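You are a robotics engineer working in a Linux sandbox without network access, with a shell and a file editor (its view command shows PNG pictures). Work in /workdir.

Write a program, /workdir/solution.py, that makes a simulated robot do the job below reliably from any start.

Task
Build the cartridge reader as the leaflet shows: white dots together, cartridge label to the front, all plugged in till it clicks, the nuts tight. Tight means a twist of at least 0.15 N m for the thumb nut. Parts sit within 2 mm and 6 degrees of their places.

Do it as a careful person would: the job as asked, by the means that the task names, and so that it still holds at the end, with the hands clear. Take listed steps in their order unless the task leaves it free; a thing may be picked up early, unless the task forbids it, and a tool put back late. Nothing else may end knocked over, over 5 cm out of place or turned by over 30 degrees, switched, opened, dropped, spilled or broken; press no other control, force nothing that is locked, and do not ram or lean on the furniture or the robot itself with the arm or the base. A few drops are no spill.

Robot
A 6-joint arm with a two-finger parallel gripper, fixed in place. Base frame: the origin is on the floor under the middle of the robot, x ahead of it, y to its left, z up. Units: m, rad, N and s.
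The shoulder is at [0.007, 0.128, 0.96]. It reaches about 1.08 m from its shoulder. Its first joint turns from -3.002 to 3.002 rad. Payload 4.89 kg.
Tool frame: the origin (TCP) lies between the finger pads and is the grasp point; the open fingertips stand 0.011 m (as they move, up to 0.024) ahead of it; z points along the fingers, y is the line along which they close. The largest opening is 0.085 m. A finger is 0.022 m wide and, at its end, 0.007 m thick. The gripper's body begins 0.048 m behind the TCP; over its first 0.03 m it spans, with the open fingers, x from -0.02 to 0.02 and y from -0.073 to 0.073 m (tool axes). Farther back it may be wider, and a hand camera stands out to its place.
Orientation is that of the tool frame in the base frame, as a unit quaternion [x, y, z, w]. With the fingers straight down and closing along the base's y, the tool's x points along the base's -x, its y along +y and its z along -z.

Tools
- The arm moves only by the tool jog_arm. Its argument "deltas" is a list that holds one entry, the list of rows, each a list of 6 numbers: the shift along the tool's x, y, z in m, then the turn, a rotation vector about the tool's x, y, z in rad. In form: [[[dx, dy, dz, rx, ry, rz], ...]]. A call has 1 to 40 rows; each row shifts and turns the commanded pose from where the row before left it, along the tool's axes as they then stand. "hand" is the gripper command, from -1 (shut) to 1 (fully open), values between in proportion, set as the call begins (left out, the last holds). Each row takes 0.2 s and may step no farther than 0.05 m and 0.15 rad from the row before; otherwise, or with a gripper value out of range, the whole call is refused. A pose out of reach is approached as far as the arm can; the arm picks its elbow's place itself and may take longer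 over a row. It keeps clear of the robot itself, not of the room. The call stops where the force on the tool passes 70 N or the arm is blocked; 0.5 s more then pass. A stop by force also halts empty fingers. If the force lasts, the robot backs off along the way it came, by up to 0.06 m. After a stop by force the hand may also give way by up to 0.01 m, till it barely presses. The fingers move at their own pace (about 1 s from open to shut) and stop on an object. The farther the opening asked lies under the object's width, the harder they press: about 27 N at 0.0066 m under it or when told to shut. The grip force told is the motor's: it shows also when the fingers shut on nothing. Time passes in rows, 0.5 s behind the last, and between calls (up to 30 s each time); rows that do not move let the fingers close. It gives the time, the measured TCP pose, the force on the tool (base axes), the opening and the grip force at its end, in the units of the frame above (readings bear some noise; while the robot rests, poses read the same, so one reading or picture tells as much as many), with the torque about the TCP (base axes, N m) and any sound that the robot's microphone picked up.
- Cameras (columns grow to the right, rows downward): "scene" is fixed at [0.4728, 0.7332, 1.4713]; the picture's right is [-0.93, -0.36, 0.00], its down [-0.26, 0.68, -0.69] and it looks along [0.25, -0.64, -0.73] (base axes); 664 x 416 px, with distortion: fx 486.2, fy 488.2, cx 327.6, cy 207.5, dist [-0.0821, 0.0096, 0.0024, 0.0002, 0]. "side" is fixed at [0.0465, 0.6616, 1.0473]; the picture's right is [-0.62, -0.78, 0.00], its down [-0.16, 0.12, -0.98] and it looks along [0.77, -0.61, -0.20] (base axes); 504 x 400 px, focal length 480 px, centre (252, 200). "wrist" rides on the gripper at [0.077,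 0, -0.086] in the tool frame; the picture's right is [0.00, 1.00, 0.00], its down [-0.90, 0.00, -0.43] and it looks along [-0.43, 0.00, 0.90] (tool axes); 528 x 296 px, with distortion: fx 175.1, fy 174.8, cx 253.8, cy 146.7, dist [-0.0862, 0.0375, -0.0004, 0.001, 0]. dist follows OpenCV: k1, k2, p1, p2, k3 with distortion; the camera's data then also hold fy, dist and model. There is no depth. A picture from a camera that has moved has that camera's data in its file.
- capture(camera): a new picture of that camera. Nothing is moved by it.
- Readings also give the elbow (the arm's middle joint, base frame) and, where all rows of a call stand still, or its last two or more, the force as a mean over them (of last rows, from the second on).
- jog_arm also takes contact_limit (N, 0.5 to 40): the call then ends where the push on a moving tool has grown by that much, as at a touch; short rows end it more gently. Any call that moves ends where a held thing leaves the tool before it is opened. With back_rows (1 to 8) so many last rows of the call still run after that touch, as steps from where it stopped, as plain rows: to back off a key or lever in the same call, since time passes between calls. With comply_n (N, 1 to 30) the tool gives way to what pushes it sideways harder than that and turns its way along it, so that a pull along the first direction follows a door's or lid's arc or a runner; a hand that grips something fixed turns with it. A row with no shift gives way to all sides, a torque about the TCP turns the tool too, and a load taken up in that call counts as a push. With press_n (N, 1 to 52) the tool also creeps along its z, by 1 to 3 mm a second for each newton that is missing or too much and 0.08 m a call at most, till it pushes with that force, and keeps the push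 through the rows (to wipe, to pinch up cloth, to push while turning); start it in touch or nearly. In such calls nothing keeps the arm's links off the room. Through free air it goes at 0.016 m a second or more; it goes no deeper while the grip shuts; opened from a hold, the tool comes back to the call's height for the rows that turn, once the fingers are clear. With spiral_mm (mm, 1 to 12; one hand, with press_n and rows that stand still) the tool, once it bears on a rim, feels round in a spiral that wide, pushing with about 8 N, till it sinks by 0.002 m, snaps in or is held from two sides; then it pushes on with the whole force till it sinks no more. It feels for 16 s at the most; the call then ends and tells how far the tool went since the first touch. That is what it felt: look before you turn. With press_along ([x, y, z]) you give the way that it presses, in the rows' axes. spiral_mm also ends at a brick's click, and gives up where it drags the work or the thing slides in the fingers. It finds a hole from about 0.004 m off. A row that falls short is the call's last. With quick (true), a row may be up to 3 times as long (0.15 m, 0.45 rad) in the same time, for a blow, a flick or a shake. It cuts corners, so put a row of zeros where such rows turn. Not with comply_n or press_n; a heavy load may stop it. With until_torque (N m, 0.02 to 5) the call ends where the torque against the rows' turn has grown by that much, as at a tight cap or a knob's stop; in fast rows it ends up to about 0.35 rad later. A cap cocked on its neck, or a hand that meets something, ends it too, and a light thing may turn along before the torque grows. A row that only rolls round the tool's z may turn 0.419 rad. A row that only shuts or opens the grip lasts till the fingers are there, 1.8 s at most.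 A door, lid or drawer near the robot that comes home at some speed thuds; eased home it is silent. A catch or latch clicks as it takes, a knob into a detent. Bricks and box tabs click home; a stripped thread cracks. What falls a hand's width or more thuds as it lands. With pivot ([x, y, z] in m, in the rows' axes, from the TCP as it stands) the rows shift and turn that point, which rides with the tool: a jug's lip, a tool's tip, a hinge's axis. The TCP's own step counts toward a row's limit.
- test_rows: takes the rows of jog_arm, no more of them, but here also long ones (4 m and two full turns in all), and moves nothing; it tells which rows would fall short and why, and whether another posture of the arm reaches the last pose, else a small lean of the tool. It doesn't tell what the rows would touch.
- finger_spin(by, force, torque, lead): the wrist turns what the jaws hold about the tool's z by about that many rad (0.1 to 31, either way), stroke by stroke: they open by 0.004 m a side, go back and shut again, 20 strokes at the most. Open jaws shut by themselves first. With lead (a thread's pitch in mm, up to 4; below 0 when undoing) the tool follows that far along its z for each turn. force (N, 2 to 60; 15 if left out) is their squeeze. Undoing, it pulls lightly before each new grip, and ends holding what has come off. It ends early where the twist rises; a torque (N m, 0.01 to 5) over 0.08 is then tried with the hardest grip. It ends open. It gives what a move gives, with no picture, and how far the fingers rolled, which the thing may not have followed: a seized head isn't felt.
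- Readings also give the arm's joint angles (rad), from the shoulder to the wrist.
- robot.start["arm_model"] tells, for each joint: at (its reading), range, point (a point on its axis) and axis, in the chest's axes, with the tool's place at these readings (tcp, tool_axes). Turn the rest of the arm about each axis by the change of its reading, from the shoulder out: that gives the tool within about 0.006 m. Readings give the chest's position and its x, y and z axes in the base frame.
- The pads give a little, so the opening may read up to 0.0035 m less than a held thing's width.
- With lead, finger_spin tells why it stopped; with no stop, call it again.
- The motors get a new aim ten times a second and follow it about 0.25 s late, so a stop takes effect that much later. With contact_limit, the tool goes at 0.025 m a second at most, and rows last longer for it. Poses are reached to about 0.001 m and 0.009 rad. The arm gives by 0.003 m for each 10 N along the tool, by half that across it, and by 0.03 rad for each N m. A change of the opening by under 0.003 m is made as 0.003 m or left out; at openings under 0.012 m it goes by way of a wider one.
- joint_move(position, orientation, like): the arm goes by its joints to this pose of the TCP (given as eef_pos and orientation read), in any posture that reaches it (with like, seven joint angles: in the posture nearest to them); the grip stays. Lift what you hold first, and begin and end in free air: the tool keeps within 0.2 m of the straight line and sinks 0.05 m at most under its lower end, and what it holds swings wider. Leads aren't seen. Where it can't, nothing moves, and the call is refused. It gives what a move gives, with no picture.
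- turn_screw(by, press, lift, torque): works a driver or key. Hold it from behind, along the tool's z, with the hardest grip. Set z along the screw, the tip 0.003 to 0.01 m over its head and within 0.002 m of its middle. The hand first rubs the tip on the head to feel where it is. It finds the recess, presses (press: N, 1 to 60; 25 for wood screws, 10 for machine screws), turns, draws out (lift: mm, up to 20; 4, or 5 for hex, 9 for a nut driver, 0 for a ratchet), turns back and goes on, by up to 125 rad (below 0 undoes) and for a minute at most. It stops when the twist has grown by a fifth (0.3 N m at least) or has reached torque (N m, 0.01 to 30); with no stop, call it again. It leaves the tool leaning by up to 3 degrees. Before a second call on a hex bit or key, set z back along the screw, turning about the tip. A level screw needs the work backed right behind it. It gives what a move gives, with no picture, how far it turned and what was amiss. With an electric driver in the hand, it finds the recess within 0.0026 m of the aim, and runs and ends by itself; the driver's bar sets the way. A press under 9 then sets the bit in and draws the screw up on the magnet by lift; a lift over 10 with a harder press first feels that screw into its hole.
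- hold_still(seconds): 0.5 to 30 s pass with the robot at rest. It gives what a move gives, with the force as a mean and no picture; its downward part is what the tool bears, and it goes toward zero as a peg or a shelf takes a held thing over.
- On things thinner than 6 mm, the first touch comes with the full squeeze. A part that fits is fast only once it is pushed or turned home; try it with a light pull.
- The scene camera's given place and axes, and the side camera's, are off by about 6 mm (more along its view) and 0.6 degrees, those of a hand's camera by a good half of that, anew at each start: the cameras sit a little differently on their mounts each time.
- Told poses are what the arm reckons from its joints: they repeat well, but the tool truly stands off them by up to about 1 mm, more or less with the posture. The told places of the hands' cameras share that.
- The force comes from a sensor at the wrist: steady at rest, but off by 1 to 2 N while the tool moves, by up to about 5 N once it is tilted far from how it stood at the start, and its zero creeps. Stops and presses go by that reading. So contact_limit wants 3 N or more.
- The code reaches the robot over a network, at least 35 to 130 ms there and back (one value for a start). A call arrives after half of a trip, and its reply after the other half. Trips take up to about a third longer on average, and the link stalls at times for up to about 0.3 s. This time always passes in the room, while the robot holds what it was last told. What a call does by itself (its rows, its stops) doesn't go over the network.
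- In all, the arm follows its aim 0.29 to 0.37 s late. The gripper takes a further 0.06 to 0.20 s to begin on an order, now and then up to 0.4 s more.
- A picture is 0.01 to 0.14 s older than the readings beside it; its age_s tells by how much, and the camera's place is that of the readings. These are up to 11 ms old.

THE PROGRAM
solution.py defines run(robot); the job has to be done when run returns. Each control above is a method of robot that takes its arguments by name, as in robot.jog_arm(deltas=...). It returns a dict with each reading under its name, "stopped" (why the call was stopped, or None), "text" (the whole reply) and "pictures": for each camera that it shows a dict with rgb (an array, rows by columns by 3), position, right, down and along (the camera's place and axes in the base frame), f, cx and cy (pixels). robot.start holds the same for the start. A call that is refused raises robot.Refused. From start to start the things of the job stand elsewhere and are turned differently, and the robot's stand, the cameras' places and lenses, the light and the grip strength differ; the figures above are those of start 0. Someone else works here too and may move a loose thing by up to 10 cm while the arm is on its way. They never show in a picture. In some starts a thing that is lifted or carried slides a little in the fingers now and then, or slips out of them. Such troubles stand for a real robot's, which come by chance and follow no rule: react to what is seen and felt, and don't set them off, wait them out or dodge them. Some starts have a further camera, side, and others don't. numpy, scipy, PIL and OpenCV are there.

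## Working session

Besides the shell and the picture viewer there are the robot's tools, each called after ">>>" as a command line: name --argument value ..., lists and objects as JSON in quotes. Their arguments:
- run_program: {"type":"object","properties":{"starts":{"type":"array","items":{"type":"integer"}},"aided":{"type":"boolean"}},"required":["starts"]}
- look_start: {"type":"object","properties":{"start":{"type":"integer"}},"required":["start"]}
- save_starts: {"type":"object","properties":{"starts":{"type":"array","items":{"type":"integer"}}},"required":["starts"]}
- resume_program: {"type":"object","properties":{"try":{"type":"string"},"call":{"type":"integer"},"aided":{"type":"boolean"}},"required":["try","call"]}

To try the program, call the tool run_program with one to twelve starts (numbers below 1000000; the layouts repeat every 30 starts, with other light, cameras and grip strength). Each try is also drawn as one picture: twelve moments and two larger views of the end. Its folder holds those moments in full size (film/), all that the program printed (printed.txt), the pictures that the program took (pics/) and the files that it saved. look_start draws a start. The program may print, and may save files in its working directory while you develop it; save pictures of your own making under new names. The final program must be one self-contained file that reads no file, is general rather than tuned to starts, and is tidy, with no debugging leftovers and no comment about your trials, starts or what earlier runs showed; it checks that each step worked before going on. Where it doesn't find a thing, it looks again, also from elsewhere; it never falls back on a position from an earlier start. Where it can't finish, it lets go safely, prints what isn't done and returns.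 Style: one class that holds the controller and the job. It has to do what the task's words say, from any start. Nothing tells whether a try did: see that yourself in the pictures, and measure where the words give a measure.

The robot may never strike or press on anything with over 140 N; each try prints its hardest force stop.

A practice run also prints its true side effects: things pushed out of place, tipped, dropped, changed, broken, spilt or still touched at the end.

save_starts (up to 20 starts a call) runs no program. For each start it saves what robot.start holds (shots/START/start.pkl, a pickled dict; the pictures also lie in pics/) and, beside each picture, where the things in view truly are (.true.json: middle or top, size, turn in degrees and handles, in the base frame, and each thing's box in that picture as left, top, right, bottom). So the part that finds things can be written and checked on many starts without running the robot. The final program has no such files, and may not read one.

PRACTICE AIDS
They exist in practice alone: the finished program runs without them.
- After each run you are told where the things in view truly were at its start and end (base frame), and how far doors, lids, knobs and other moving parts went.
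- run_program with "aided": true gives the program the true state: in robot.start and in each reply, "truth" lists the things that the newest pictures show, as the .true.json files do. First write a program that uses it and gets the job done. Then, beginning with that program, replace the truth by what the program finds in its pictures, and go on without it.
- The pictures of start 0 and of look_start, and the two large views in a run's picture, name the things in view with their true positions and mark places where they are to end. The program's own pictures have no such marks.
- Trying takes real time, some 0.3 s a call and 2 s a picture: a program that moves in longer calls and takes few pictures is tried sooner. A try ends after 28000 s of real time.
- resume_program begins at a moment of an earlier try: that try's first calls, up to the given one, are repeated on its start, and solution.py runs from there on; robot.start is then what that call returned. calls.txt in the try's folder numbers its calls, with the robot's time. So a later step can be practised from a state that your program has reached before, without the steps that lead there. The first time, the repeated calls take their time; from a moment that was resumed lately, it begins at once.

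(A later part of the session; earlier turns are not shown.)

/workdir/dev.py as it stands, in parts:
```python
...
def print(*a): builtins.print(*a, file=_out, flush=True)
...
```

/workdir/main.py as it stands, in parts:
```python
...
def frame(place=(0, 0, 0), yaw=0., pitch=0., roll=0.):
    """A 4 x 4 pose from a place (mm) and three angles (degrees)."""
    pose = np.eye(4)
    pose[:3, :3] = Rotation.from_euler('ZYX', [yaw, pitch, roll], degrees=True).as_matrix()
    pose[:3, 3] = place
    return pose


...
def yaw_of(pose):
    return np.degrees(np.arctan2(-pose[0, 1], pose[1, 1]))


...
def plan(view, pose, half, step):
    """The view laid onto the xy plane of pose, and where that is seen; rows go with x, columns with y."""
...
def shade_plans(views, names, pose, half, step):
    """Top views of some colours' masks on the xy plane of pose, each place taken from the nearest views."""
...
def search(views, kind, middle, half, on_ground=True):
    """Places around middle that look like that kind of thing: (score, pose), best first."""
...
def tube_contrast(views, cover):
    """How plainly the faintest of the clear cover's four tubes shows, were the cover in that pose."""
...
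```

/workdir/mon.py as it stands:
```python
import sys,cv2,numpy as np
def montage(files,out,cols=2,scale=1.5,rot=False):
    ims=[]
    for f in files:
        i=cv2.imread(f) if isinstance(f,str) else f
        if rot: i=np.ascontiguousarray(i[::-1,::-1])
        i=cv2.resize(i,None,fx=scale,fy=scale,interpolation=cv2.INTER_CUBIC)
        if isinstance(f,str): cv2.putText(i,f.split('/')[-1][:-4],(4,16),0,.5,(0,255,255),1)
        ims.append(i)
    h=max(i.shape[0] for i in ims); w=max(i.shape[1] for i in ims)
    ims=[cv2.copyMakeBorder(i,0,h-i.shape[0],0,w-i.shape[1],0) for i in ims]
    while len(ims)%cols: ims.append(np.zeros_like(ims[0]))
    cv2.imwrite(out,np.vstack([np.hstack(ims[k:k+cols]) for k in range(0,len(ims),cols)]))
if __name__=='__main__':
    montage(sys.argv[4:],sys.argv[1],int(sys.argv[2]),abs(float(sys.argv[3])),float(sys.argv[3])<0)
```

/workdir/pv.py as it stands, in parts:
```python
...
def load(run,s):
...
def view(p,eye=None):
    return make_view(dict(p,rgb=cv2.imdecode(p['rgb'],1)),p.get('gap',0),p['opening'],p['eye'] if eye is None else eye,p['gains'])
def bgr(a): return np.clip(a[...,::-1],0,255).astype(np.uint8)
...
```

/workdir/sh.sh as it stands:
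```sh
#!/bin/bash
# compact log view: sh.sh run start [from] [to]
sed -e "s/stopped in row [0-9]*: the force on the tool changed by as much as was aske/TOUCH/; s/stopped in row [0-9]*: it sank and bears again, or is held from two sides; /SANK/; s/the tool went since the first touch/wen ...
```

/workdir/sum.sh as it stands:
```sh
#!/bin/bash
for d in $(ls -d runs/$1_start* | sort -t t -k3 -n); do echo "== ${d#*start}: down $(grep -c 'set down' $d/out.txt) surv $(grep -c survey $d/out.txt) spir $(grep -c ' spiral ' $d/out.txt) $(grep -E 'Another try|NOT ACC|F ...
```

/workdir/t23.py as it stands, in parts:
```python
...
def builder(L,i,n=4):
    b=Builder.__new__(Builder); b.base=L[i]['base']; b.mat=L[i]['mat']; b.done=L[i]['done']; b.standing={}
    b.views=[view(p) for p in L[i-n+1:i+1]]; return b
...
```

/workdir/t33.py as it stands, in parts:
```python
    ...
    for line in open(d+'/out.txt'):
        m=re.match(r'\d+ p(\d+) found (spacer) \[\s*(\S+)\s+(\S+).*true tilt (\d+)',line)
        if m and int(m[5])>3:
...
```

>>> run_program --starts '[7,23,0,1,3,4,5,6,9,10,11,13]' --aided true

```text
start 7: the program ran to its end; ended at 426 s after 315 calls; force stops 0; side effects: none; picture: runs/032_start7/film.png
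truly, at the start (base frame, m): spacer middle [0.556, 0.042, 0.749], turned -160.0 degrees; spacer middle [0.517, 0.151, 0.745], turned -89.0 degrees; spacer middle [0.666, -0.026, 0.749], turned -166.0 degrees; spacer middle [0.516, 0.225, 0.746], turned 98.0 degrees; reader board middle [0.761, 0.371, 0.771], turned -93.0 degrees; clear cover middle [0.75, -0.079, 0.761], turned -90.0 degrees; memory chip middle [0.653, 0.251, 0.748], turned 18.0 degrees; memory chip middle [0.534, -0.012, 0.748], turned 90.0 degrees; controller module middle [0.635, 0.361, 0.751], turned -90.0 degrees; display module middle [0.521, 0.36, 0.75], turned -9.0 degrees; thumb nut middle [0.65, 0.015, 0.75], turned -37.0 degrees; thumb nut middle [0.635, -0.059, 0.75], turned -90.0 degrees; thumb nut middle [0.575, -0.004, 0.75], turned -90.0 degrees; thumb nut middle [0.575, -0.059, 0.75], turned -90.0 degrees; menu knob middle [0.528, -0.22, 0.747], turned 50.0 degrees; game cartridge middle [0.635, -0.126, 0.773], turned -90.0 degrees
truly, at the end (base frame, m): spacer middle [0.633, 0.211, 0.759], turned -83.0 degrees; spacer middle [0.633, 0.061, 0.759], turned -76.0 degrees; reader board middle [0.686, 0.137, 0.784], turned -90.0 degrees; clear cover middle [0.663, 0.069, 0.797], turned -48.0 degrees; memory chip middle [0.653, 0.251, 0.748], turned 18.0 degrees; memory chip middle [0.534, -0.012, 0.748], turned 90.0 degrees; controller module middle [0.635, 0.361, 0.751], turned -90.0 degrees; display module middle [0.521, 0.36, 0.75], turned -9.0 degrees; thumb nut middle [0.65, 0.015, 0.75], turned -37.0 degrees; thumb nut middle [0.635, -0.059, 0.75], turned -90.0 degrees; thumb nut middle [0.575, -0.004, 0.75], turned -90.0 degrees; thumb nut middle [0.575, -0.059, 0.75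], turned -90.0 degrees; menu knob middle [0.528, -0.22, 0.747], turned 50.0 degrees; game cartridge middle [0.635, -0.126, 0.773], turned -90.0 degrees; reader base middle [0.685, 0.136, 0.772], turned -90.0 degrees; reader kit mat middle [0.675, 0.136, 0.746], turned -90.0 degrees

start 23: the program ran to its end; ended at 444 s after 315 calls; force stops 0; side effects: none; picture: runs/032_start23/film.png
truly, at the start (base frame, m): spacer middle [0.605, 0.159, 0.749], turned 72.0 degrees; spacer middle [0.604, 0.074, 0.749], turned 119.0 degrees; spacer middle [0.564, 0.189, 0.746], turned -97.0 degrees; spacer middle [0.586, 0.236, 0.749], turned 40.0 degrees; reader board middle [0.8, 0.351, 0.771], turned -90.0 degrees; clear cover middle [0.826, -0.079, 0.759], turned 165.0 degrees; memory chip middle [0.677, 0.259, 0.748], turned 22.0 degrees; memory chip middle [0.583, 0.306, 0.748], turned -21.0 degrees; controller module middle [0.685, 0.361, 0.751], turned -90.0 degrees; display module middle [0.589, 0.368, 0.75], turned 67.0 degrees; thumb nut middle [0.685, -0.004, 0.75], turned -90.0 degrees; thumb nut middle [0.685, -0.059, 0.75], turned -90.0 degrees; thumb nut middle [0.644, 0.003, 0.75], turned 77.0 degrees; thumb nut middle [0.625, -0.059, 0.75], turned -90.0 degrees; menu knob middle [0.618, -0.223, 0.747], turned 131.0 degrees; game cartridge middle [0.685, -0.126, 0.773], turned -90.0 degrees
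truly, at the end (base frame, m): spacer middle [0.683, 0.211, 0.759], turned 71.0 degrees; spacer middle [0.787, 0.212, 0.759], turned 107.0 degrees; spacer middle [0.683, 0.061, 0.759], turned 41.0 degrees; spacer middle [0.787, 0.062, 0.759], turned 33.0 degrees; reader board middle [0.736, 0.136, 0.784], turned -90.0 degrees; clear cover middle [0.826, -0.079, 0.759], turned 165.0 degrees; memory chip middle [0.677, 0.259, 0.748], turned 22.0 degrees; memory chip middle [0.583, 0.306, 0.748], turned -21.0 degrees; controller module middle [0.685, 0.361, 0.751], turned -90.0 degrees; display module middle [0.589, 0.368, 0.75], turned 67.0 degrees; thumb nut middle [0.685, -0.004, 0.75], turned -90.0 degrees; thumb nut middle [0.685, -0.059, 0.75], turned -90.0 degrees; thumb nut middle [0.644, 0.003, 0.75], turned 77.0 degrees; thumb nut middle [0.625, -0.059, 0.75], turned -90.0 degrees; menu knob middle [0.618, -0.223, 0.747], turned 131.0 degrees; game cartridge middle [0.685, -0.126, 0.773], turned -90.0 degrees

start 0: the program ran to its end; ended at 275 s after 217 calls; force stops 0; side effects: none; picture: runs/032_start0/film.png
truly, at the start (base frame, m): spacer middle [0.648, 0.058, 0.749], turned 158.0 degrees; spacer middle [0.75, 0.329, 0.749], turned -7.0 degrees; spacer middle [0.64, 0.336, 0.749], turned -124.0 degrees; spacer middle [0.629, 0.142, 0.749], turned -65.0 degrees; reader board middle [0.875, 0.376, 0.771], turned 93.0 degrees; clear cover middle [0.85, -0.079, 0.761], turned -90.0 degrees; memory chip middle [0.745, 0.274, 0.748], turned -118.0 degrees; memory chip middle [0.63, 0.282, 0.748], turned 67.0 degrees; controller module middle [0.623, 0.393, 0.748], turned 81.0 degrees; display module middle [0.742, 0.37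, 0.75], turned -172.0 degrees; thumb nut middle [0.745, -0.011, 0.75], turned -73.0 degrees; thumb nut middle [0.735, -0.059, 0.75], turned -90.0 degrees; thumb nut middle [0.675, -0.004, 0.75], turned -90.0 degrees; thumb nut middle [0.675, -0.059, 0.75], turned -90.0 degrees; menu knob middle [0.763, -0.192, 0.75], turned -162.0 degrees; game cartridge middle [0.735, -0.126, 0.773], turned -90.0 degrees
truly, at the end (base frame, m): spacer middle [0.837, 0.212, 0.759], turned 150.0 degrees; spacer middle [0.837, 0.061, 0.759], turned 6.0 degrees; spacer middle [0.732, 0.211, 0.759], turned -120.0 degrees; spacer middle [0.733, 0.061, 0.759], turned -65.0 degrees; reader board middle [0.786, 0.15, 0.799], turned 89.0 degrees; clear cover middle [0.85, -0.079, 0.761], turned -90.0 degrees; memory chip middle [0.745, 0.274, 0.748], turned -118.0 degrees; memory chip middle [0.63, 0.282, 0.748], turned 67.0 degrees; controller module middle [0.623, 0.393, 0.748], turned 81.0 degrees; display module middle [0.742, 0.37, 0.75], turned -172.0 degrees; thumb nut middle [0.745, -0.011, 0.75], turned -73.0 degrees; thumb nut middle [0.735, -0.059, 0.75], turned -90.0 degrees; thumb nut middle [0.675, -0.004, 0.75], turned -90.0 degrees; thumb nut middle [0.675, -0.059, 0.75], turned -90.0 degrees; menu knob middle [0.763, -0.192, 0.75], turned -162.0 degrees; game cartridge middle [0.735, -0.126, 0.773], turned -90.0 degrees

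start 1: the program ran to its end; ended at 405 s after 290 calls; force stops 0; side effects: none; picture: runs/032_start1/film.png
truly, at the start (base frame, m): spacer middle [0.568, -0.116, 0.747], turned 132.0 degrees; spacer middle [0.621, 0.228, 0.749], turned 100.0 degrees; spacer middle [0.571, 0.107, 0.748], turned 92.0 degrees; spacer middle [0.567, 0.004, 0.745], turned 76.0 degrees; reader board middle [0.8, 0.251, 0.771], turned -90.0 degrees; clear cover middle [0.824, -0.192, 0.759], turned -172.0 degrees; memory chip middle [0.685, 0.186, 0.748], turned -90.0 degrees; memory chip middle [0.582, 0.185, 0.748], turned -162.0 degrees; controller module middle [0.569, 0.25, 0.75], turned 142.0 degrees; display module middle [0.664, 0.254, 0.75], turned 12.0 degrees; thumb nut middle [0.667, -0.121, 0.75], turned -161.0 degrees; thumb nut middle [0.685, -0.159, 0.75], turned -90.0 degrees; thumb nut middle [0.625, -0.104, 0.75], turned -90.0 degrees; thumb nut middle [0.637, -0.171, 0.75], turned 137.0 degrees; menu knob middle [0.651, -0.334, 0.747], turned -112.0 degrees; game cartridge middle [0.685, -0.226, 0.773], turned -90.0 degrees
truly, at the end (base frame, m): spacer middle [0.683, -0.038, 0.759], turned 99.0 degrees; spacer middle [0.788, 0.111, 0.759], turned 95.0 degrees; spacer middle [0.787, -0.039, 0.759], turned 99.0 degrees; spacer middle [0.683, 0.111, 0.759], turned 48.0 degrees; reader board middle [0.738, 0.068, 0.799], turned -84.0 degrees; clear cover middle [0.824, -0.192, 0.759], turned -172.0 degrees; memory chip middle [0.685, 0.186, 0.748], turned -90.0 degrees; memory chip middle [0.582, 0.185, 0.748], turned -162.0 degrees; controller module middle [0.569, 0.25, 0.75], turned 142.0 degrees; display module middle [0.664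, 0.254, 0.75], turned 13.0 degrees; thumb nut middle [0.667, -0.121, 0.75], turned -161.0 degrees; thumb nut middle [0.685, -0.159, 0.75], turned -90.0 degrees; thumb nut middle [0.625, -0.104, 0.75], turned -90.0 degrees; thumb nut middle [0.637, -0.171, 0.75], turned 137.0 degrees; menu knob middle [0.651, -0.334, 0.747], turned -112.0 degrees; game cartridge middle [0.685, -0.226, 0.773], turned -90.0 degrees

start 3: the program ran to its end; ended at 370 s after 279 calls; force stops 0; side effects: none; picture: runs/032_start3/film.png
truly, at the start (base frame, m): spacer middle [0.52, 0.039, 0.749], turned -3.0 degrees; spacer middle [0.495, 0.15, 0.749], turned 140.0 degrees; spacer middle [0.584, -0.022, 0.749], turned -87.0 degrees; spacer middle [0.468, 0.216, 0.747], turned -170.0 degrees; reader board middle [0.714, 0.356, 0.771], turned 11.0 degrees; clear cover middle [0.7, -0.129, 0.761], turned -90.0 degrees; memory chip middle [0.608, 0.199, 0.748], turned -163.0 degrees; memory chip middle [0.467, -0.005, 0.747], turned 12.0 degrees; controller module middle [0.585, 0.311, 0.751], turned -90.0 degrees; display module middle [0.489, 0.342, 0.75], turned 102.0 degrees; thumb nut middle [0.585, -0.054, 0.75], turned -90.0 degrees; thumb nut middle [0.569, -0.116, 0.75], turned -47.0 degrees; thumb nut middle [0.525, -0.054, 0.75], turned -90.0 degrees; thumb nut middle [0.525, -0.109, 0.75], turned -90.0 degrees; menu knob middle [0.495, -0.168, 0.751], turned -164.0 degrees; game cartridge middle [0.585, -0.176, 0.773], turned -90.0 degrees
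truly, at the end (base frame, m): reader board middle [0.636, 0.086, 0.784], turned -90.0 degrees; clear cover middle [0.587, 0.056, 0.787], turned -96.0 degrees; memory chip middle [0.608, 0.199, 0.748], turned -163.0 degrees; memory chip middle [0.467, -0.005, 0.747], turned 12.0 degrees; controller module middle [0.585, 0.311, 0.751], turned -90.0 degrees; display module middle [0.489, 0.342, 0.75], turned 102.0 degrees; thumb nut middle [0.585, -0.054, 0.75], turned -90.0 degrees; thumb nut middle [0.569, -0.116, 0.75], turned -47.0 degrees; thumb nut middle [0.525, -0.054, 0.75], turned -90.0 degrees; thumb nut middle [0.525, -0.109, 0.75], turned -90.0 degrees; menu knob middle [0.495, -0.168, 0.751], turned -164.0 degrees; game cartridge middle [0.585, -0.176, 0.773], turned -90.0 degrees; reader base middle [0.635, 0.086, 0.772], turned -90.0 degrees; reader kit mat middle [0.625, 0.086, 0.746], turned -90.0 degrees; cartridge reader leaflet middle [0.98, 0.037, 0.873], turned -98.0 degrees

start 4: the program ran to its end; ended at 462 s after 335 calls; force stops 0; side effects: none; picture: runs/032_start4/film.png
truly, at the start (base frame, m): spacer middle [0.766, 0.299, 0.749], turned 34.0 degrees; spacer middle [0.768, -0.044, 0.749], turned 25.0 degrees; spacer middle [0.63, 0.171, 0.749], turned -118.0 degrees; spacer middle [0.617, 0.013, 0.745], turned -31.0 degrees; reader board middle [0.85, 0.301, 0.771], turned -90.0 degrees; clear cover middle [0.862, -0.103, 0.761], turned 92.0 degrees; memory chip middle [0.76, 0.215, 0.748], turned -71.0 degrees; memory chip middle [0.699, 0.231, 0.748], turned -11.0 degrees; controller module middle [0.735, 0.311, 0.751], turned -90.0 degrees; display module middle [0.615, 0.317, 0.749], turned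 -10.0 degrees; thumb nut middle [0.735, -0.054, 0.75], turned -90.0 degrees; thumb nut middle [0.735, -0.109, 0.75], turned -90.0 degrees; thumb nut middle [0.693, -0.043, 0.75], turned 115.0 degrees; thumb nut middle [0.675, -0.109, 0.75], turned -90.0 degrees; menu knob middle [0.642, -0.168, 0.751], turned 139.0 degrees; game cartridge middle [0.735, -0.176, 0.773], turned -90.0 degrees
truly, at the end (base frame, m): spacer middle [0.837, 0.161, 0.759], turned 36.0 degrees; spacer middle [0.733, 0.012, 0.759], turned 80.0 degrees; spacer middle [0.733, 0.161, 0.759], turned -110.0 degrees; spacer middle [0.838, 0.011, 0.759], turned -41.0 degrees; reader board middle [0.744, 0.099, 0.8], turned -88.0 degrees; clear cover middle [0.827, -0.139, 0.761], turned 94.0 degrees; memory chip middle [0.76, 0.215, 0.748], turned -71.0 degrees; memory chip middle [0.699, 0.231, 0.748], turned -11.0 degrees; controller module middle [0.735, 0.311, 0.751], turned -90.0 degrees; display module middle [0.615, 0.317, 0.749], turned -10.0 degrees; thumb nut middle [0.735, -0.054, 0.75], turned -90.0 degrees; thumb nut middle [0.735, -0.109, 0.75], turned -90.0 degrees; thumb nut middle [0.693, -0.043, 0.75], turned 115.0 degrees; thumb nut middle [0.675, -0.109, 0.75], turned -90.0 degrees; menu knob middle [0.642, -0.168, 0.751], turned 139.0 degrees; game cartridge middle [0.735, -0.176, 0.773], turned -90.0 degrees

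start 5: the program ran to its end; ended at 431 s after 300 calls; force stops 0; side effects: none; picture: runs/032_start5/film.png
truly, at the start (base frame, m): spacer middle [0.616, 0.251, 0.745], turned 76.0 degrees; spacer middle [0.692, 0.079, 0.749], turned -76.0 degrees; spacer middle [0.754, -0.031, 0.749], turned -146.0 degrees; spacer middle [0.617, 0.086, 0.745], turned 0.0 degrees; reader board middle [0.881, 0.291, 0.768], turned -177.0 degrees; clear cover middle [0.862, -0.104, 0.761], turned 93.0 degrees; memory chip middle [0.744, 0.276, 0.748], turned 24.0 degrees; memory chip middle [0.648, 0.159, 0.748], turned -51.0 degrees; controller module middle [0.752, 0.351, 0.751], turned 119.0 degrees; display module middle [0.621, 0.336, 0.75], turned -4.0 degrees; thumb nut middle [0.716, -0.046, 0.75], turned -81.0 degrees; thumb nut middle [0.735, -0.109, 0.75], turned -90.0 degrees; thumb nut middle [0.675, -0.054, 0.75], turned -90.0 degrees; thumb nut middle [0.665, -0.115, 0.75], turned -169.0 degrees; menu knob middle [0.656, -0.194, 0.751], turned -163.0 degrees; game cartridge middle [0.735, -0.176, 0.773], turned -90.0 degrees
truly, at the end (base frame, m): spacer middle [0.733, 0.012, 0.759], turned 79.0 degrees; spacer middle [0.837, 0.161, 0.759], turned -75.0 degrees; spacer middle [0.837, 0.011, 0.759], turned -140.0 degrees; spacer middle [0.733, 0.161, 0.759], turned -14.0 degrees; reader board middle [0.785, 0.087, 0.784], turned -90.0 degrees; clear cover middle [0.827, 0.03, 0.796], turned 124.0 degrees; memory chip middle [0.744, 0.276, 0.748], turned 24.0 degrees; memory chip middle [0.648, 0.159, 0.748], turned -51.0 degrees; controller module middle [0.752, 0.351, 0.751], turned 119.0 degrees; display module middle [0.621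, 0.336, 0.75], turned -4.0 degrees; thumb nut middle [0.716, -0.046, 0.75], turned -81.0 degrees; thumb nut middle [0.735, -0.109, 0.75], turned -90.0 degrees; thumb nut middle [0.675, -0.054, 0.75], turned -90.0 degrees; thumb nut middle [0.665, -0.115, 0.75], turned -169.0 degrees; menu knob middle [0.656, -0.194, 0.751], turned -163.0 degrees; game cartridge middle [0.735, -0.176, 0.773], turned -90.0 degrees

start 6: the program ran to its end; ended at 335 s after 251 calls; force stops 0; side effects: none; picture: runs/032_start6/film.png
truly, at the start (base frame, m): spacer middle [0.794, 0.25, 0.749], turned -64.0 degrees; spacer middle [0.609, 0.073, 0.749], turned 31.0 degrees; spacer middle [0.59, 0.112, 0.749], turned -58.0 degrees; spacer middle [0.615, 0.191, 0.749], turned -36.0 degrees; reader board middle [0.807, 0.345, 0.769], turned -176.0 degrees; clear cover middle [0.813, -0.122, 0.761], turned 75.0 degrees; memory chip middle [0.697, 0.248, 0.748], turned -40.0 degrees; memory chip middle [0.603, 0.256, 0.748], turned 85.0 degrees; controller module middle [0.685, 0.311, 0.751], turned -90.0 degrees; display module middle [0.578, 0.312, 0.748], turned 73.0 degrees; thumb nut middle [0.685, -0.054, 0.75], turned -90.0 degrees; thumb nut middle [0.685, -0.109, 0.75], turned -90.0 degrees; thumb nut middle [0.643, -0.064, 0.75], turned 134.0 degrees; thumb nut middle [0.625, -0.109, 0.75], turned -90.0 degrees; menu knob middle [0.613, -0.202, 0.751], turned 151.0 degrees; game cartridge middle [0.685, -0.176, 0.773], turned -90.0 degrees
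truly, at the end (base frame, m): spacer middle [0.683, 0.011, 0.759], turned 18.0 degrees; spacer middle [0.787, 0.011, 0.759], turned -66.0 degrees; reader board middle [0.728, 0.218, 0.797], turned -162.0 degrees; clear cover middle [0.813, -0.122, 0.761], turned 75.0 degrees; memory chip middle [0.697, 0.248, 0.748], turned -40.0 degrees; memory chip middle [0.603, 0.256, 0.748], turned 85.0 degrees; controller module middle [0.685, 0.311, 0.751], turned -90.0 degrees; display module middle [0.578, 0.312, 0.748], turned 73.0 degrees; thumb nut middle [0.685, -0.054, 0.75], turned -90.0 degrees; thumb nut middle [0.685, -0.109, 0.75], turned -90.0 degrees; thumb nut middle [0.643, -0.064, 0.75], turned 134.0 degrees; thumb nut middle [0.625, -0.109, 0.75], turned -90.0 degrees; menu knob middle [0.613, -0.202, 0.751], turned 151.0 degrees; game cartridge middle [0.685, -0.176, 0.773], turned -90.0 degrees; reader base middle [0.735, 0.086, 0.772], turned -90.0 degrees; reader kit mat middle [0.725, 0.086, 0.746], turned -90.0 degrees

start 9: the program ran to its end; ended at 341 s after 243 calls; force stops 0; side effects: none; picture: runs/032_start9/film.png
truly, at the start (base frame, m): spacer middle [0.722, 0.254, 0.749], turned -12.0 degrees; spacer middle [0.698, 0.107, 0.749], turned 103.0 degrees; spacer middle [0.665, 0.244, 0.745], turned -140.0 degrees; spacer middle [0.683, -0.004, 0.749], turned -83.0 degrees; reader board middle [0.927, 0.281, 0.768], turned 168.0 degrees; clear cover middle [0.92, -0.132, 0.761], turned -36.0 degrees; memory chip middle [0.779, 0.262, 0.748], turned -177.0 degrees; memory chip middle [0.665, 0.126, 0.746], turned 99.0 degrees; controller module middle [0.698, 0.3, 0.751], turned 41.0 degrees; display module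 middle [0.667, 0.404, 0.748], turned 32.0 degrees; thumb nut middle [0.785, -0.054, 0.75], turned -90.0 degrees; thumb nut middle [0.785, -0.109, 0.75], turned -90.0 degrees; thumb nut middle [0.725, -0.054, 0.75], turned -90.0 degrees; thumb nut middle [0.738, -0.107, 0.75], turned 28.0 degrees; menu knob middle [0.744, -0.255, 0.747], turned -97.0 degrees; game cartridge middle [0.785, -0.176, 0.773], turned -90.0 degrees
truly, at the end (base frame, m): spacer middle [0.783, 0.162, 0.759], turned -14.0 degrees; spacer middle [0.783, 0.011, 0.759], turned -142.0 degrees; reader board middle [0.822, 0.114, 0.799], turned -180.0 degrees; clear cover middle [0.92, -0.132, 0.761], turned -36.0 degrees; memory chip middle [0.779, 0.262, 0.748], turned -177.0 degrees; memory chip middle [0.665, 0.126, 0.746], turned 99.0 degrees; controller module middle [0.698, 0.3, 0.751], turned 41.0 degrees; display module middle [0.667, 0.404, 0.748], turned 32.0 degrees; thumb nut middle [0.785, -0.054, 0.75], turned -90.0 degrees; thumb nut middle [0.785, -0.109, 0.75], turned -90.0 degrees; thumb nut middle [0.725, -0.054, 0.75], turned -90.0 degrees; thumb nut middle [0.738, -0.107, 0.75], turned 28.0 degrees; menu knob middle [0.744, -0.255, 0.747], turned -97.0 degrees; game cartridge middle [0.785, -0.176, 0.773], turned -90.0 degrees; reader base middle [0.835, 0.086, 0.772], turned -90.0 degrees; reader kit mat middle [0.825, 0.086, 0.746], turned -90.0 degrees

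start 10: the program ran to its end; ended at 308 s after 220 calls; force stops 0; side effects: none; picture: runs/032_start10/film.png
truly, at the start (base frame, m): spacer middle [0.539, 0.075, 0.749], turned -119.0 degrees; spacer middle [0.531, 0.02, 0.749], turned -104.0 degrees; spacer middle [0.533, 0.181, 0.749], turned 76.0 degrees; spacer middle [0.592, 0.24, 0.749], turned -10.0 degrees; reader board middle [0.796, 0.329, 0.771], turned 90.0 degrees; clear cover middle [0.758, -0.065, 0.761], turned 75.0 degrees; memory chip middle [0.635, 0.286, 0.748], turned -90.0 degrees; memory chip middle [0.539, 0.235, 0.748], turned -40.0 degrees; controller module middle [0.526, 0.377, 0.751], turned -45.0 degrees; display module middle [0.607, 0.351, 0.75], turned 139.0 degrees; thumb nut middle [0.635, -0.004, 0.75], turned -90.0 degrees; thumb nut middle [0.635, -0.059, 0.75], turned -90.0 degrees; thumb nut middle [0.575, -0.004, 0.75], turned -90.0 degrees; thumb nut middle [0.571, -0.046, 0.75], turned -171.0 degrees; menu knob middle [0.73, -0.232, 0.747], turned -44.0 degrees; game cartridge middle [0.635, -0.126, 0.773], turned -90.0 degrees
truly, at the end (base frame, m): spacer middle [0.633, 0.061, 0.759], turned -102.0 degrees; spacer middle [0.632, 0.211, 0.759], turned -13.0 degrees; reader board middle [0.683, 0.193, 0.799], turned 77.0 degrees; clear cover middle [0.758, -0.065, 0.761], turned 75.0 degrees; memory chip middle [0.635, 0.286, 0.748], turned -90.0 degrees; memory chip middle [0.539, 0.235, 0.748], turned -40.0 degrees; controller module middle [0.526, 0.377, 0.751], turned -45.0 degrees; display module middle [0.607, 0.351, 0.75], turned 139.0 degrees; thumb nut middle [0.635, -0.004, 0.75], turned -90.0 degrees; thumb nut middle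 [0.635, -0.059, 0.75], turned -90.0 degrees; thumb nut middle [0.575, -0.004, 0.75], turned -90.0 degrees; thumb nut middle [0.571, -0.046, 0.75], turned -171.0 degrees; menu knob middle [0.73, -0.232, 0.747], turned -44.0 degrees; game cartridge middle [0.635, -0.126, 0.773], turned -90.0 degrees; reader base middle [0.685, 0.136, 0.772], turned -90.0 degrees; reader kit mat middle [0.675, 0.136, 0.746], turned -90.0 degrees

start 11: the program ran to its end; ended at 364 s after 275 calls; force stops 0; side effects: none; picture: runs/032_start11/film.png
truly, at the start (base frame, m): spacer middle [0.516, 0.292, 0.745], turned -141.0 degrees; spacer middle [0.531, 0.079, 0.749], turned 30.0 degrees; spacer middle [0.527, 0.114, 0.749], turned 111.0 degrees; spacer middle [0.579, 0.31, 0.749], turned 81.0 degrees; reader board middle [0.75, 0.351, 0.771], turned -90.0 degrees; clear cover middle [0.777, -0.08, 0.759], turned 167.0 degrees; memory chip middle [0.635, 0.286, 0.748], turned -90.0 degrees; memory chip middle [0.571, 0.164, 0.749], turned -35.0 degrees; controller module middle [0.651, 0.429, 0.751], turned -41.0 degrees; display module middle [0.542, 0.368, 0.75], turned 66.0 degrees; thumb nut middle [0.617, -0.008, 0.75], turned 20.0 degrees; thumb nut middle [0.635, -0.059, 0.75], turned -90.0 degrees; thumb nut middle [0.575, -0.004, 0.75], turned -90.0 degrees; thumb nut middle [0.558, -0.04, 0.75], turned 103.0 degrees; menu knob middle [0.588, -0.123, 0.751], turned 86.0 degrees; game cartridge middle [0.635, -0.126, 0.773], turned -90.0 degrees
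truly, at the end (base frame, m): reader board middle [0.685, 0.136, 0.784], turned -90.0 degrees; clear cover middle [0.679, 0.14, 0.782], turned 174.0 degrees; memory chip middle [0.635, 0.286, 0.748], turned -90.0 degrees; memory chip middle [0.571, 0.164, 0.749], turned -35.0 degrees; controller module middle [0.651, 0.429, 0.751], turned -41.0 degrees; display module middle [0.542, 0.368, 0.75], turned 65.0 degrees; thumb nut middle [0.617, -0.008, 0.75], turned 20.0 degrees; thumb nut middle [0.635, -0.059, 0.75], turned -90.0 degrees; thumb nut middle [0.575, -0.004, 0.75], turned -90.0 degrees; thumb nut middle [0.558, -0.04, 0.75], turned 103.0 degrees; menu knob middle [0.588, -0.123, 0.751], turned 86.0 degrees; game cartridge middle [0.635, -0.126, 0.773], turned -90.0 degrees; reader base middle [0.685, 0.136, 0.772], turned -90.0 degrees; reader kit mat middle [0.675, 0.136, 0.746], turned -90.0 degrees; cartridge reader leaflet middle [1.028, 0.16, 0.873], turned -100.0 degrees

start 13: the program ran to its end; ended at 284 s after 221 calls; force stops 0; side effects: none; picture: runs/032_start13/film.png
truly, at the start (base frame, m): spacer middle [0.661, 0.03, 0.749], turned 119.0 degrees; spacer middle [0.633, -0.123, 0.749], turned -65.0 degrees; spacer middle [0.628, -0.013, 0.749], turned -7.0 degrees; spacer middle [0.694, 0.027, 0.749], turned 41.0 degrees; reader board middle [0.85, 0.251, 0.771], turned -90.0 degrees; clear cover middle [0.86, -0.189, 0.761], turned -72.0 degrees; memory chip middle [0.75, 0.178, 0.748], turned 51.0 degrees; memory chip middle [0.638, 0.095, 0.748], turned -22.0 degrees; controller module middle [0.735, 0.261, 0.751], turned -90.0 degrees; display module middle [0.659, 0.254, 0.75], turned -65.0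 degrees; thumb nut middle [0.735, -0.104, 0.75], turned -90.0 degrees; thumb nut middle [0.721, -0.172, 0.75], turned 158.0 degrees; thumb nut middle [0.693, -0.105, 0.75], turned -128.0 degrees; thumb nut middle [0.675, -0.159, 0.75], turned -90.0 degrees; menu knob middle [0.676, -0.272, 0.751], turned 75.0 degrees; game cartridge middle [0.735, -0.226, 0.773], turned -90.0 degrees
truly, at the end (base frame, m): spacer middle [0.837, -0.039, 0.759], turned 124.0 degrees; spacer middle [0.837, 0.111, 0.759], turned -7.0 degrees; spacer middle [0.733, 0.111, 0.759], turned 57.0 degrees; reader board middle [0.782, 0.068, 0.8], turned -50.0 degrees; clear cover middle [0.86, -0.189, 0.761], turned -72.0 degrees; memory chip middle [0.75, 0.178, 0.748], turned 51.0 degrees; memory chip middle [0.638, 0.095, 0.748], turned -22.0 degrees; controller module middle [0.735, 0.261, 0.751], turned -90.0 degrees; display module middle [0.659, 0.254, 0.75], turned -65.0 degrees; thumb nut middle [0.735, -0.104, 0.75], turned -90.0 degrees; thumb nut middle [0.721, -0.172, 0.75], turned 158.0 degrees; thumb nut middle [0.693, -0.105, 0.75], turned -128.0 degrees; thumb nut middle [0.675, -0.159, 0.75], turned -90.0 degrees; menu knob middle [0.676, -0.272, 0.751], turned 75.0 degrees; game cartridge middle [0.735, -0.226, 0.773], turned -90.0 degrees; reader base middle [0.785, 0.036, 0.772], turned -90.0 degrees
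```

```bash
cd /workdir; ./sum.sh 032; grep STATE runs/032_*/out.txt
```

```text
== 0: down 0 surv 1 spir 0 FINISHED|
== 1: down 3 surv 1 spir 0 FINISHED|
== 3: down 1 surv 1 spir 0 FINISHED|
== 4: down 2 surv 1 spir 0 spacer: the fingers met something.|NA inf|spacer: the fingers met something.|NA inf|spacer: the fingers met something.|NA inf|FINISHED|
== 5: down 2 surv 1 spir 0 FINISHED|
== 6: down 0 surv 1 spir 0 spacer: the grip missed it.|NA inf|FINISHED|
== 7: down 3 surv 1 spir 0 FINISHED|
== 9: down 1 surv 1 spir 0 FINISHED|
== 10: down 0 surv 1 spir 0 FINISHED|
== 11: down 1 surv 1 spir 0 FINISHED|
== 13: down 0 surv 1 spir 0 FINISHED|
== 23: down 2 surv 4 spir 0 Not finished: the cover wasn't found.|
runs/032_start0/out.txt:STATE p71 board [805. 150. 819.] [([0.786, 0.15, 0.799], 89.0, 26)]
runs/032_start1/out.txt:STATE p86 board [706.  54. 818.] [([0.738, 0.068, 0.799], -84.0, 26)]
runs/032_start10/out.txt:STATE p71 board [723. 185. 818.] [([0.683, 0.193, 0.799], 77.0, 26)]
runs/032_start11/out.txt:STATE p85 cover [671.  99. 819.] [([0.679, 0.14, 0.782], 174.0, 17)]
runs/032_start13/out.txt:STATE p71 board [762.  74. 819.] [([0.782, 0.068, 0.8], -50.0, 18)]
runs/032_start3/out.txt:STATE p85 cover [620.  57. 819.] [([0.587, 0.056, 0.787], -96.0, 17)]
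runs/032_start4/out.txt:STATE p105 board [738. 112. 819.] [([0.744, 0.099, 0.8], -88.0, 19)]
runs/032_start5/out.txt:STATE p90 cover [798.  13. 819.] [([0.827, 0.03, 0.796], 124.0, 3)]
runs/032_start6/out.txt:STATE p83 board [721. 216. 821.] [([0.728, 0.218, 0.797], -162.0, 20)]
runs/032_start7/out.txt:STATE p90 cover [689.  90. 819.] [([0.663, 0.069, 0.797], -48.0, 7)]
runs/032_start9/out.txt:STATE p76 board [817. 160. 816.] [([0.822, 0.114, 0.799], -180.0, 27)]
```

```bash
cd /workdir; ./sh.sh 032 4 | grep -n -B6 -A3 "met something" | cut -c1-190 | head -50; echo ======; ./sh.sh 032 6 | grep -B8 -A6 "missed" | cut -c1-190; echo =====; ./sh.sh 032 23 | grep -v "#" | tail -32 | cut -c1-170
```

```text
48-232 p54 sits spacer [837.5 11. 758.5] yaw -0.2 tilt 0.0 | err [-0.5 0. -0.5] yaw 0 true tilt 0 [ 0.2 -0.2 -0.5 -0.1]
49-232 p54 done spacer [837.2 11.2 759. ] yaw -0.1 tilt 0.0 | err [-0.8 0.2 0. ] yaw 0 true tilt 0
50-== step 4 after call 166 time 232 cpu 11
51-240 p58 free spacer [767.9 -43.7 748.8] yaw -89.0 tilt 2.3 | err [-0.1 0.3 -0.2] yaw 0 true tilt 0
52-240 p58 found spacer [768.1 -43.7 748.9] yaw -89.0 tilt 0.0 | err [ 0.1 0.3 -0.1] yaw 0 true tilt 0
53- 249 #177 {lim: 6} [767.7 -43.9 793.1] [-0.6, 0.2, 1.2] [0.0, -0.02, -0.01] w22.8 ['stopped in row 11: the force on the tool changed by as much as was ask']
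54:Another try at the spacer: the fingers met something.
55-262 p62 track base [-0.01 0.08 0.01] 0.2
56-262 p62 score spacer 0
57- NOT ACCEPTED inf [(array([51., 75., 15.]), 36.0, 0), (array([ -17., -130., 5.]), 26.0, 0), (array([-53., 74., 15.]), -110.0, 0), (array([ 53., -75., 15.]), -41.0, 0)]
58-272 p66 free spacer [768.2 -43.7 749. ] yaw -89.4 tilt 1.2 | err [ 0.2 0.3 -0. ] yaw 0 true tilt 0
59-272 p66 found spacer [768.1 -43.6 749. ] yaw -89.4 tilt 0.0 | err [ 0.1 0.4 -0. ] yaw 0 true tilt 0
60- 280 #199 {lim: 6} [768.5 -43.7 793. ] [0.0, 0.9, 0.5] [-0.08, 0.02, -0.01] w22.8 ['stopped in row 11: the force on the tool changed by as much as was ask']
61:Another try at the spacer: the fingers met something.
62-291 p70 track base [-0.01 0.05 -0.01] 0.2
63-291 p70 score spacer 0
64- NOT ACCEPTED inf [(array([51., 75., 15.]), 36.0, 0), (array([ -17., -131., 5.]), 26.0, 0), (array([-53., 74., 15.]), -110.0, 0), (array([ 53., -75., 15.]), -41.0, 0)]
65-299 p74 free spacer [768.4 -43.5 748.9] yaw -90.1 tilt 2.7 | err [ 0.4 0.5 -0.1] yaw 0 true tilt 0
66-299 p74 found spacer [768.2 -43.5 748.9] yaw -90.1 tilt 0.0 | err [ 0.2 0.5 -0.1] yaw 0 true tilt 0
67- 311 #221 {lim: 6} [768.7 -43.3 793.1] [-0.6, 0.4, 0.2] [-0.03, -0.03, -0.01] w22.3 ['stopped in row 11: the force on the tool changed by as much as was ask']
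68:Another try at the spacer: the fingers met something.
69-322 p78 track base [-0.05 -0.01 -0. ] 0.2
70-322 p78 score spacer 0
71- NOT ACCEPTED inf [(array([52., 75., 15.]), 36.0, 0), (array([ -17., -131., 5.]), 26.0, 0), (array([-52., 74., 15.]), -110.0, 0), (array([ 53., -75., 15.]), -41.0, 0)]
======
3 p2 survey
54 p19 track base [ 0.23 -0.1 -0.03] 0.2
eye [-0.1 1.29 -5.36 -0.17 -0.14 -0.12 -0.41 -0.79 0.05] base [734. 85.7 743.2] yaw -0.06 ['cover', 'cartridge']
== step 1 after call 40 time 54 cpu 4
63 p23 free spacer [793. 249.7 748.1] yaw -90.3 tilt 1.1 | err [-1. -0.3 -0.9] yaw 0 true tilt 0
63 p23 found spacer [792.9 249.8 748.1] yaw -90.3 tilt 0.0 | err [-1.1 -0.2 -0.9] yaw 0 true tilt 0
 72 #51 {lim: 6} [792.8 257.9 771. ] [-0.1, 0.1, 0.8] [0.0, -0.03, 0.02] w22.5 ['stopped in row 15: the force on the tool changed by as much as was ask']
73 p23 gripped spacer [792.9 249.8 748.1] yaw -0.1 tilt 0.0 | err [-1.1 -0.2 -0.9] yaw 0 true tilt 0 0.0 [-8. 0. 0. 0. -0. 0.]
Another try at the spacer: the grip missed it.
86 p27 track base [ 0.01 0.14 -0.02] 0.2
86 p27 score spacer 0.4
 NOT ACCEPTED inf [(array([ 89., 177., 6.]), -60.0, 0), (array([-125., -13., 6.]), 31.0, 0), (array([-144., 26., 6.]), -58.0, 0), (array([-119., 105., 6.]), -36.0, 0)]
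100 p35 free spacer [822.5 262.7 748. ] yaw -0.0 tilt 0.7 | err [-0.5 -0.3 -1. ] yaw 0 true tilt 0
100 p35 found spacer [822.5 262.7 748. ] yaw -0.0 tilt 0.0 | err [-0.5 -0.3 -1. ] yaw 0 true tilt 0
114 p35 gripped spacer [822.5 262.7 748. ] yaw -15.1 tilt 0.0 | err [-0.5 -0.3 -1. ] yaw 0 true tilt 0 12.7 [0. 0. 0. 0. 0. 0.]
=====
195 p49 done spacer [786.9 61.6 759. ] yaw 0.1 tilt 0.0 | err [-0.1 -0.4 0. ] yaw 0 true tilt 0
== step 4 after call 140 time 195 cpu 10
203 p53 free spacer [565.9 188.7 745.4] yaw 173.2 tilt 31.0 | err [ 1.9 -0.3 -0.6] yaw 0 true tilt 90
203 p53 found spacer [564. 189.2 745.3] yaw 88.1 tilt 93.3 | err [ 0. 0.2 -0.7] yaw 0 true tilt 90
215 p53 gripped spacer [564. 189.2 745.3] yaw 84.3 tilt 93.3 | err [ 0. 0.2 -0.7] yaw 0 true tilt 90 12.1 [-20. 0. 18. -0. 93. -0.]
229 p54 set down spacer [609.9 260.3 750.7] yaw 127.8 tilt 90.0 | err [-73.1 49.3 -8.3] yaw 0 true tilt 0
242 p54 gripped spacer [609.9 260.3 750.7] yaw 128.2 tilt 90.0 | err [-73.1 49.3 -8.3] yaw 0 true tilt 0 12.1 [-20. 0. 13. -0. 80. -0.]
252 p54 set down spacer [609.9 260.3 751.7] yaw 72.7 tilt 20.0 | err [-73.1 49.3 -7.3] yaw 0 true tilt 0
267 p58 free spacer [608. 260.7 748.8] yaw 0.2 tilt 0.6 | err [ 0. -0.3 -0.2] yaw 0 true tilt 0
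267 p58 found spacer [608. 260.7 748.7] yaw 0.2 tilt 0.0 | err [ 0. -0.3 -0.3] yaw 0 true tilt 0
279 p58 gripped spacer [608. 260.7 748.7] yaw -75.0 tilt 0.0 | err [ 0. -0.3 -0.3] yaw 0 true tilt 0 12.8 [ 0. 0. 0. -0. 0. -0.]
279 p59 first spacer [ 0. -0.5] True
286 p60 slide spacer [-0. -0.4 -0. 0. -0. 0. ]
290 p60 touch spacer -0.6
305 p64 track base [-0.1 -0.14 0.01] 0.4
305 p64 score spacer 0.6
305 p64 track base [-0.07 0.02 -0.05] 0.4
305 p64 sits spacer [682.4 61.2 758.6] yaw 0.1 tilt 0.0 | err [-0.6 0.2 -0.4] yaw 0 true tilt 0 [-0.3 -0.2 -0.4 0. ]
305 p64 done spacer [682.7 61.4 759. ] yaw 0.1 tilt 0.0 | err [-0.3 0.4 0. ] yaw 0 true tilt 0
314 p68 found board [799.7 351.3 770.7] yaw 0.0 tilt 0.0 | err [-0.3 0.3 -0.3] yaw 0 true tilt 0
323 p68 gripped board [799.7 351.3 770.7] yaw 0.0 tilt 0.0 | err [-0.3 0.3 -0.3] yaw 0 true tilt 0 16.0 [ 0. 0. 0. -0. 0. 0.]
332 p69 slide board [-0.6 -0.1 -0.3 0.1 0.5 0.2]
335 p69 touch board 25.9
337 p69 plain board [-0.1 -0.5 -0.5 -0.1 0.2 -0.2]
350 p73 track base [0.46 0.01 0.03] 0.3
350 p73 track base board [ 0.23 -0.11 -0.02] 0.2
350 p73 sits board [735.3 136.3 783.7] yaw 0.1 tilt 0.1 | err [-0.7 0.3 -0.3] yaw 0 true tilt 0 [ 0. -0. 0.2 0. ]
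350 p73 done board [735.3 136.3 783.5] yaw 0.1 tilt 0.0 | err [-0.7 0.3 -0.5] yaw 0 true tilt 0
359 p78 survey
385 p88 survey
414 p98 survey
Not finished: the cover wasn't found.
```

```bash
cd /workdir; export OPENBLAS_NUM_THREADS=1; grep eye runs/032_start23/out.txt; grep -h "gripped spacer" runs/02[348]_*/out.txt runs/032_*/out.txt | grep -E "\[ *-?[4-9]\. " | sed -E 's/.*true tilt//' | cut -c1-60 | sort | uniq -c | sort -rn | head -20; cat > t34.py <<'E'
from pv import *
from t23 import builder
np.set_printoptions(suppress=True,precision=1,linewidth=200)
L=load('032',23); b=builder(L,73)
for i,p in enumerate(L):
    if i>=74: print(i,p['tool'][:3,3],end='; ')
print()
for i0,n in ((2,6),(74,4),(78,6),(84,4),(88,6),(94,4),(98,6)):
    ov=[view(p,L[73]['eye']) for p in L[i0:i0+n]]
    print(i0,[(round(sc,2),p[:3,3].round(),round(yaw_of(p)),[round(tube_contrast(ov,p@frame(yaw=t))) for t in(0,180)]) for sc,p in search(ov,'cover',b.base[:3,3],(220,460))][:3])
E
python t34.py; python pv.py 032 23 0 74 75 76 77 80 81
```

```text
eye [ 1.06 -2.02 -6.91 -0.11  0.39  0.22 -0.34 -1.13 -0.06] base [734.9 136.4 744. ] yaw 0.01 ['cover', 'cartridge']
      1  22 False 12.0 [-8.  0. -0. -0. 20. -0.]
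      1  0 False 13.0 [ 4.  0. -0. -0.  0. -0.]
      1  0 False 12.9 [ 4.  0. -0.  0.  0.  0.]
      1  0 False 12.8 [ 4. -0.  0.  0.  0. -0.]
      1  0 False 12.8 [ 4.  0.  0. -0.  0. -0.]
      1  0 False 12.7 [ 8.  0.  0. -0.  0. -0.]
      1  0 False 12.7 [ 4.  0.  0. -0.  0. -0.]
      1  0 False 12.6 [ 8.  0.  0.  0.  0. -0.]
      1  0 False 12.5 [ 8. -0.  0. -0.  0. -0.]
      1  0 False 12.4 [ 8.  0. -0. -0.  0.  0.]
      1  0 False 12.4 [ 8.  0.  0. -0.  0.  0.]
      1  0 False 12.0 [-8. -0. -0. -0.  0. -0.]
      1  0 12.9 [ 4.  0. -0. -0. -0. -0.]
      1  0 12.8 [4. 0. 0. 0. 0. 0.]
      1  0 12.8 [ 4.  0.  0.  0. -0. -0.]
      1  0 12.7 [ 8.  0. -0. -0.  0. -0.]
      1  0 12.7 [ 4.  0.  0. -0. -0. -0.]
      1  0 12.5 [ 4.  0. -0. -0.  0. -0.]
      1  0 12.4 [ 8.  0.  0. -0.  0. -0.]
      1  0 12.4 [ 8.  0.  0.  0.  0. -0.]
74 [ 814.3 -119.1  825.9]; 75 [ 814.4 -118.9  826.1]; 76 [ 814.4 -118.9  826.1]; 77 [ 814.5 -118.9  826.2]; 78 [664.3 449.5 899.9]; 79 [665.1 168.  900.1]; 80 [ 665.1 -111.6  900.3]; 81 [ 815.2 -111.3  900. ]; 82 [815.  169.2 900.2]; 83 [814.3 449.6 900.3]; 84 [ 814.  -118.9  826.2]; 85 [ 813.8 -118.6  826.3]; 86 [ 813.9 -118.7  826.3]; 87 [ 814.  -118.7  826.2]; 88 [644.6 384.2 900.3]; 89 [644.8 103.7 901. ]; 90 [ 644.3 -176.9  901. ]; 91 [ 794.3 -176.2  901.1]; 92 [794.6 103.9 901.1]; 93 [794.1 384.1 900.3]; 94 [ 813.9 -118.5  826.5]; 95 [ 813.9 -118.4  826.5]; 96 [ 813.9 -118.3  826.5]; 97 [ 814.  -118.3  826.5]; 98 [671.5 416.3 899.6]; 99 [671.3 136.  899.6]; 100 [ 672.4 -144.2  899. ]; 101 [ 822.5 -143.7  899.7]; 102 [821.5 136.9 899.3]; 103 [821.3 416.9 899.6]; 104 [ 814.5 -119.1  826.1]; 105 [ 814.6 -118.9  825.6]; 106 [ 814.7 -118.9  825.8]; 107 [ 814.7 -119.   825.8]; 
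2 [(0.51, array([ 813., -119.,  744.]), 80, [1, 17]), (0.33, array([ 787., -110.,  744.]), 70, [2, 1]), (0.31, array([ 841., -125.,  744.]), 80, [1, 1])]
74 [(0.23, array([ 821., -102.,  744.]), 70, [1, 3]), (0.23, array([ 607., -196.,  744.]), 0, [1, 1]), (0.23, array([ 796., -135.,  744.]), 0, [1, 1])]
78 [(0.37, array([ 815., -119.,  744.]), 70, [1, 11]), (0.3, array([ 866., -119.,  744.]), 0, [1, 2]), (0.27, array([ 787., -112.,  744.]), 80, [2, 2])]
84 [(0.24, array([ 821., -102.,  744.]), 70, [1, 4]), (0.23, array([ 607., -199.,  744.]), 0, [1, 2]), (0.23, array([ 786., -111.,  744.]), 80, [2, 3])]
88 [(0.53, array([ 815., -119.,  744.]), 80, [1, 14]), (0.34, array([ 788., -110.,  744.]), 70, [2, 2]), (0.33, array([ 842., -125.,  744.]), 80, [1, 1])]
94 [(0.23, array([ 821., -102.,  744.]), 70, [1, 4]), (0.23, array([ 607., -199.,  744.]), 0, [1, 2]), (0.22, array([ 786., -125.,  744.]), 70, [1, 4])]
98 [(0.42, array([ 815., -119.,  744.]), 70, [1, 10]), (0.29, array([ 787., -112.,  744.]), 80, [1, 2]), (0.27, array([ 842., -125.,  744.]), 80, [1, 1])]
```

View /workdir/v/a.png

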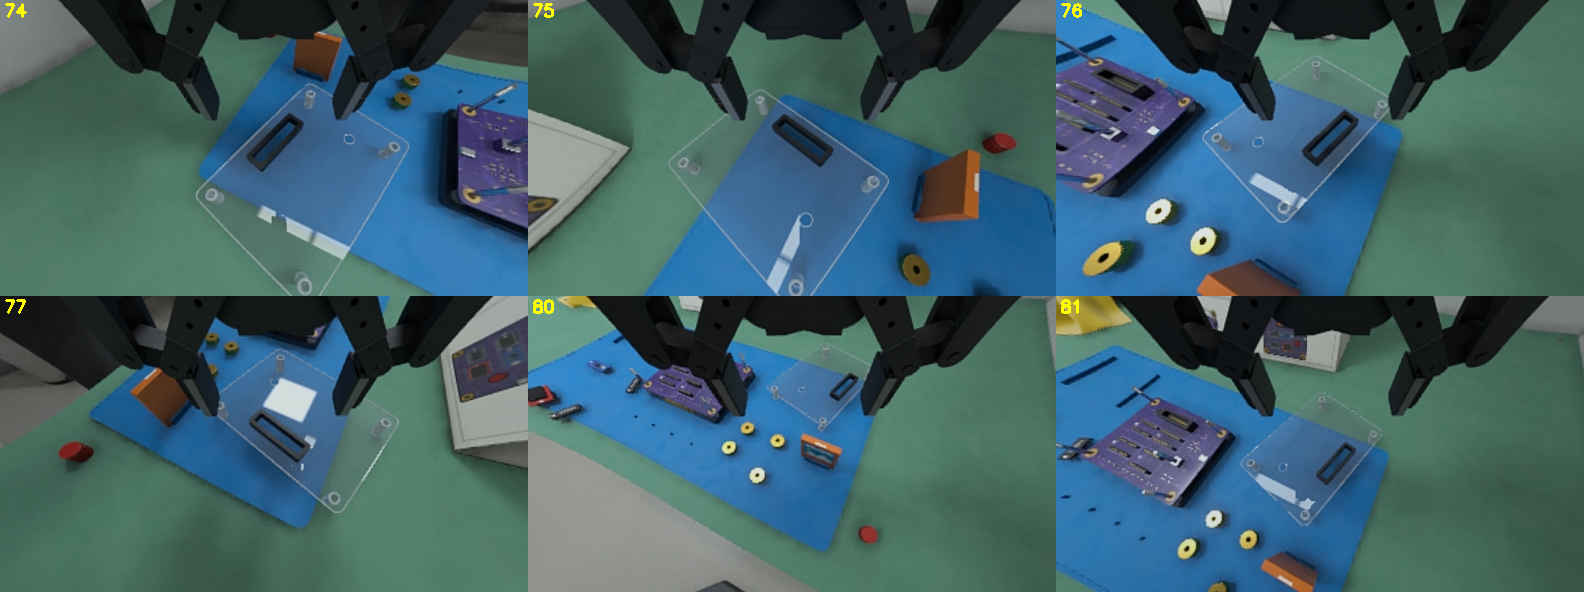

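```bash
cd /workdir; export OPENBLAS_NUM_THREADS=1; cat > t34.py <<'E'
from pv import *
from t23 import builder
L=load('032',23); b=builder(L,77)
ims=[]
for v in b.views:
    p=shade_plans([v],['dark','clear','grey'],frame((814,-119,777.6)),50,.4)
    ims.append(np.uint8(np.dstack([p[1],p[2]*.5,p[0]])*255))
for v in b.views: ims.append(bgr(plan(v,frame((814,-119,777.6)),50,.4)[0]))
p=shade_plans(b.views,['dark','clear','grey'],frame((814,-119,777.6)),50,.4)
ims.append(np.uint8(np.dstack([p[1],p[2]*.5,p[0]])*255))
montage(ims,'v/a.png',4,1)
for v in b.views:
    im=plan(v,frame((814,-119,777.6)),50,.4)[0]
    print(cv2.cvtColor(im,cv2.COLOR_RGB2HSV)[[30,60,200,220],[125,125,125,125]].round(2).tolist())
E
python t34.py
```

```text
[[210.91000366210938, 0.5699999928474426, 127.30999755859375], [211.3800048828125, 0.49000000953674316, 68.55999755859375], [209.4600067138672, 0.49000000953674316, 61.45000076293945], [211.3000030517578, 0.5199999809265137, 124.36000061035156]]
[[211.42999267578125, 0.5400000214576721, 126.23999786376953], [213.47000122070312, 0.4099999964237213, 71.83000183105469], [201.08999633789062, 0.18000000715255737, 35.540000915527344], [210.82000732421875, 0.5899999737739563, 132.77999877929688]]
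[[211.74000549316406, 0.5299999713897705, 128.5500030517578], [216.27999877929688, 0.17000000178813934, 33.47999954223633], [207.61000061035156, 0.23000000417232513, 43.439998626708984], [166.97999572753906, 0.28999999165534973, 123.8499984741211]]
[[210.57000732421875, 0.5600000023841858, 136.02999877929688], [213.32000732421875, 0.15000000596046448, 69.48999786376953], [202.85000610351562, 0.07999999821186066, 68.8499984741211], [211.27999877929688, 0.5400000214576721, 129.97000122070312]]
```

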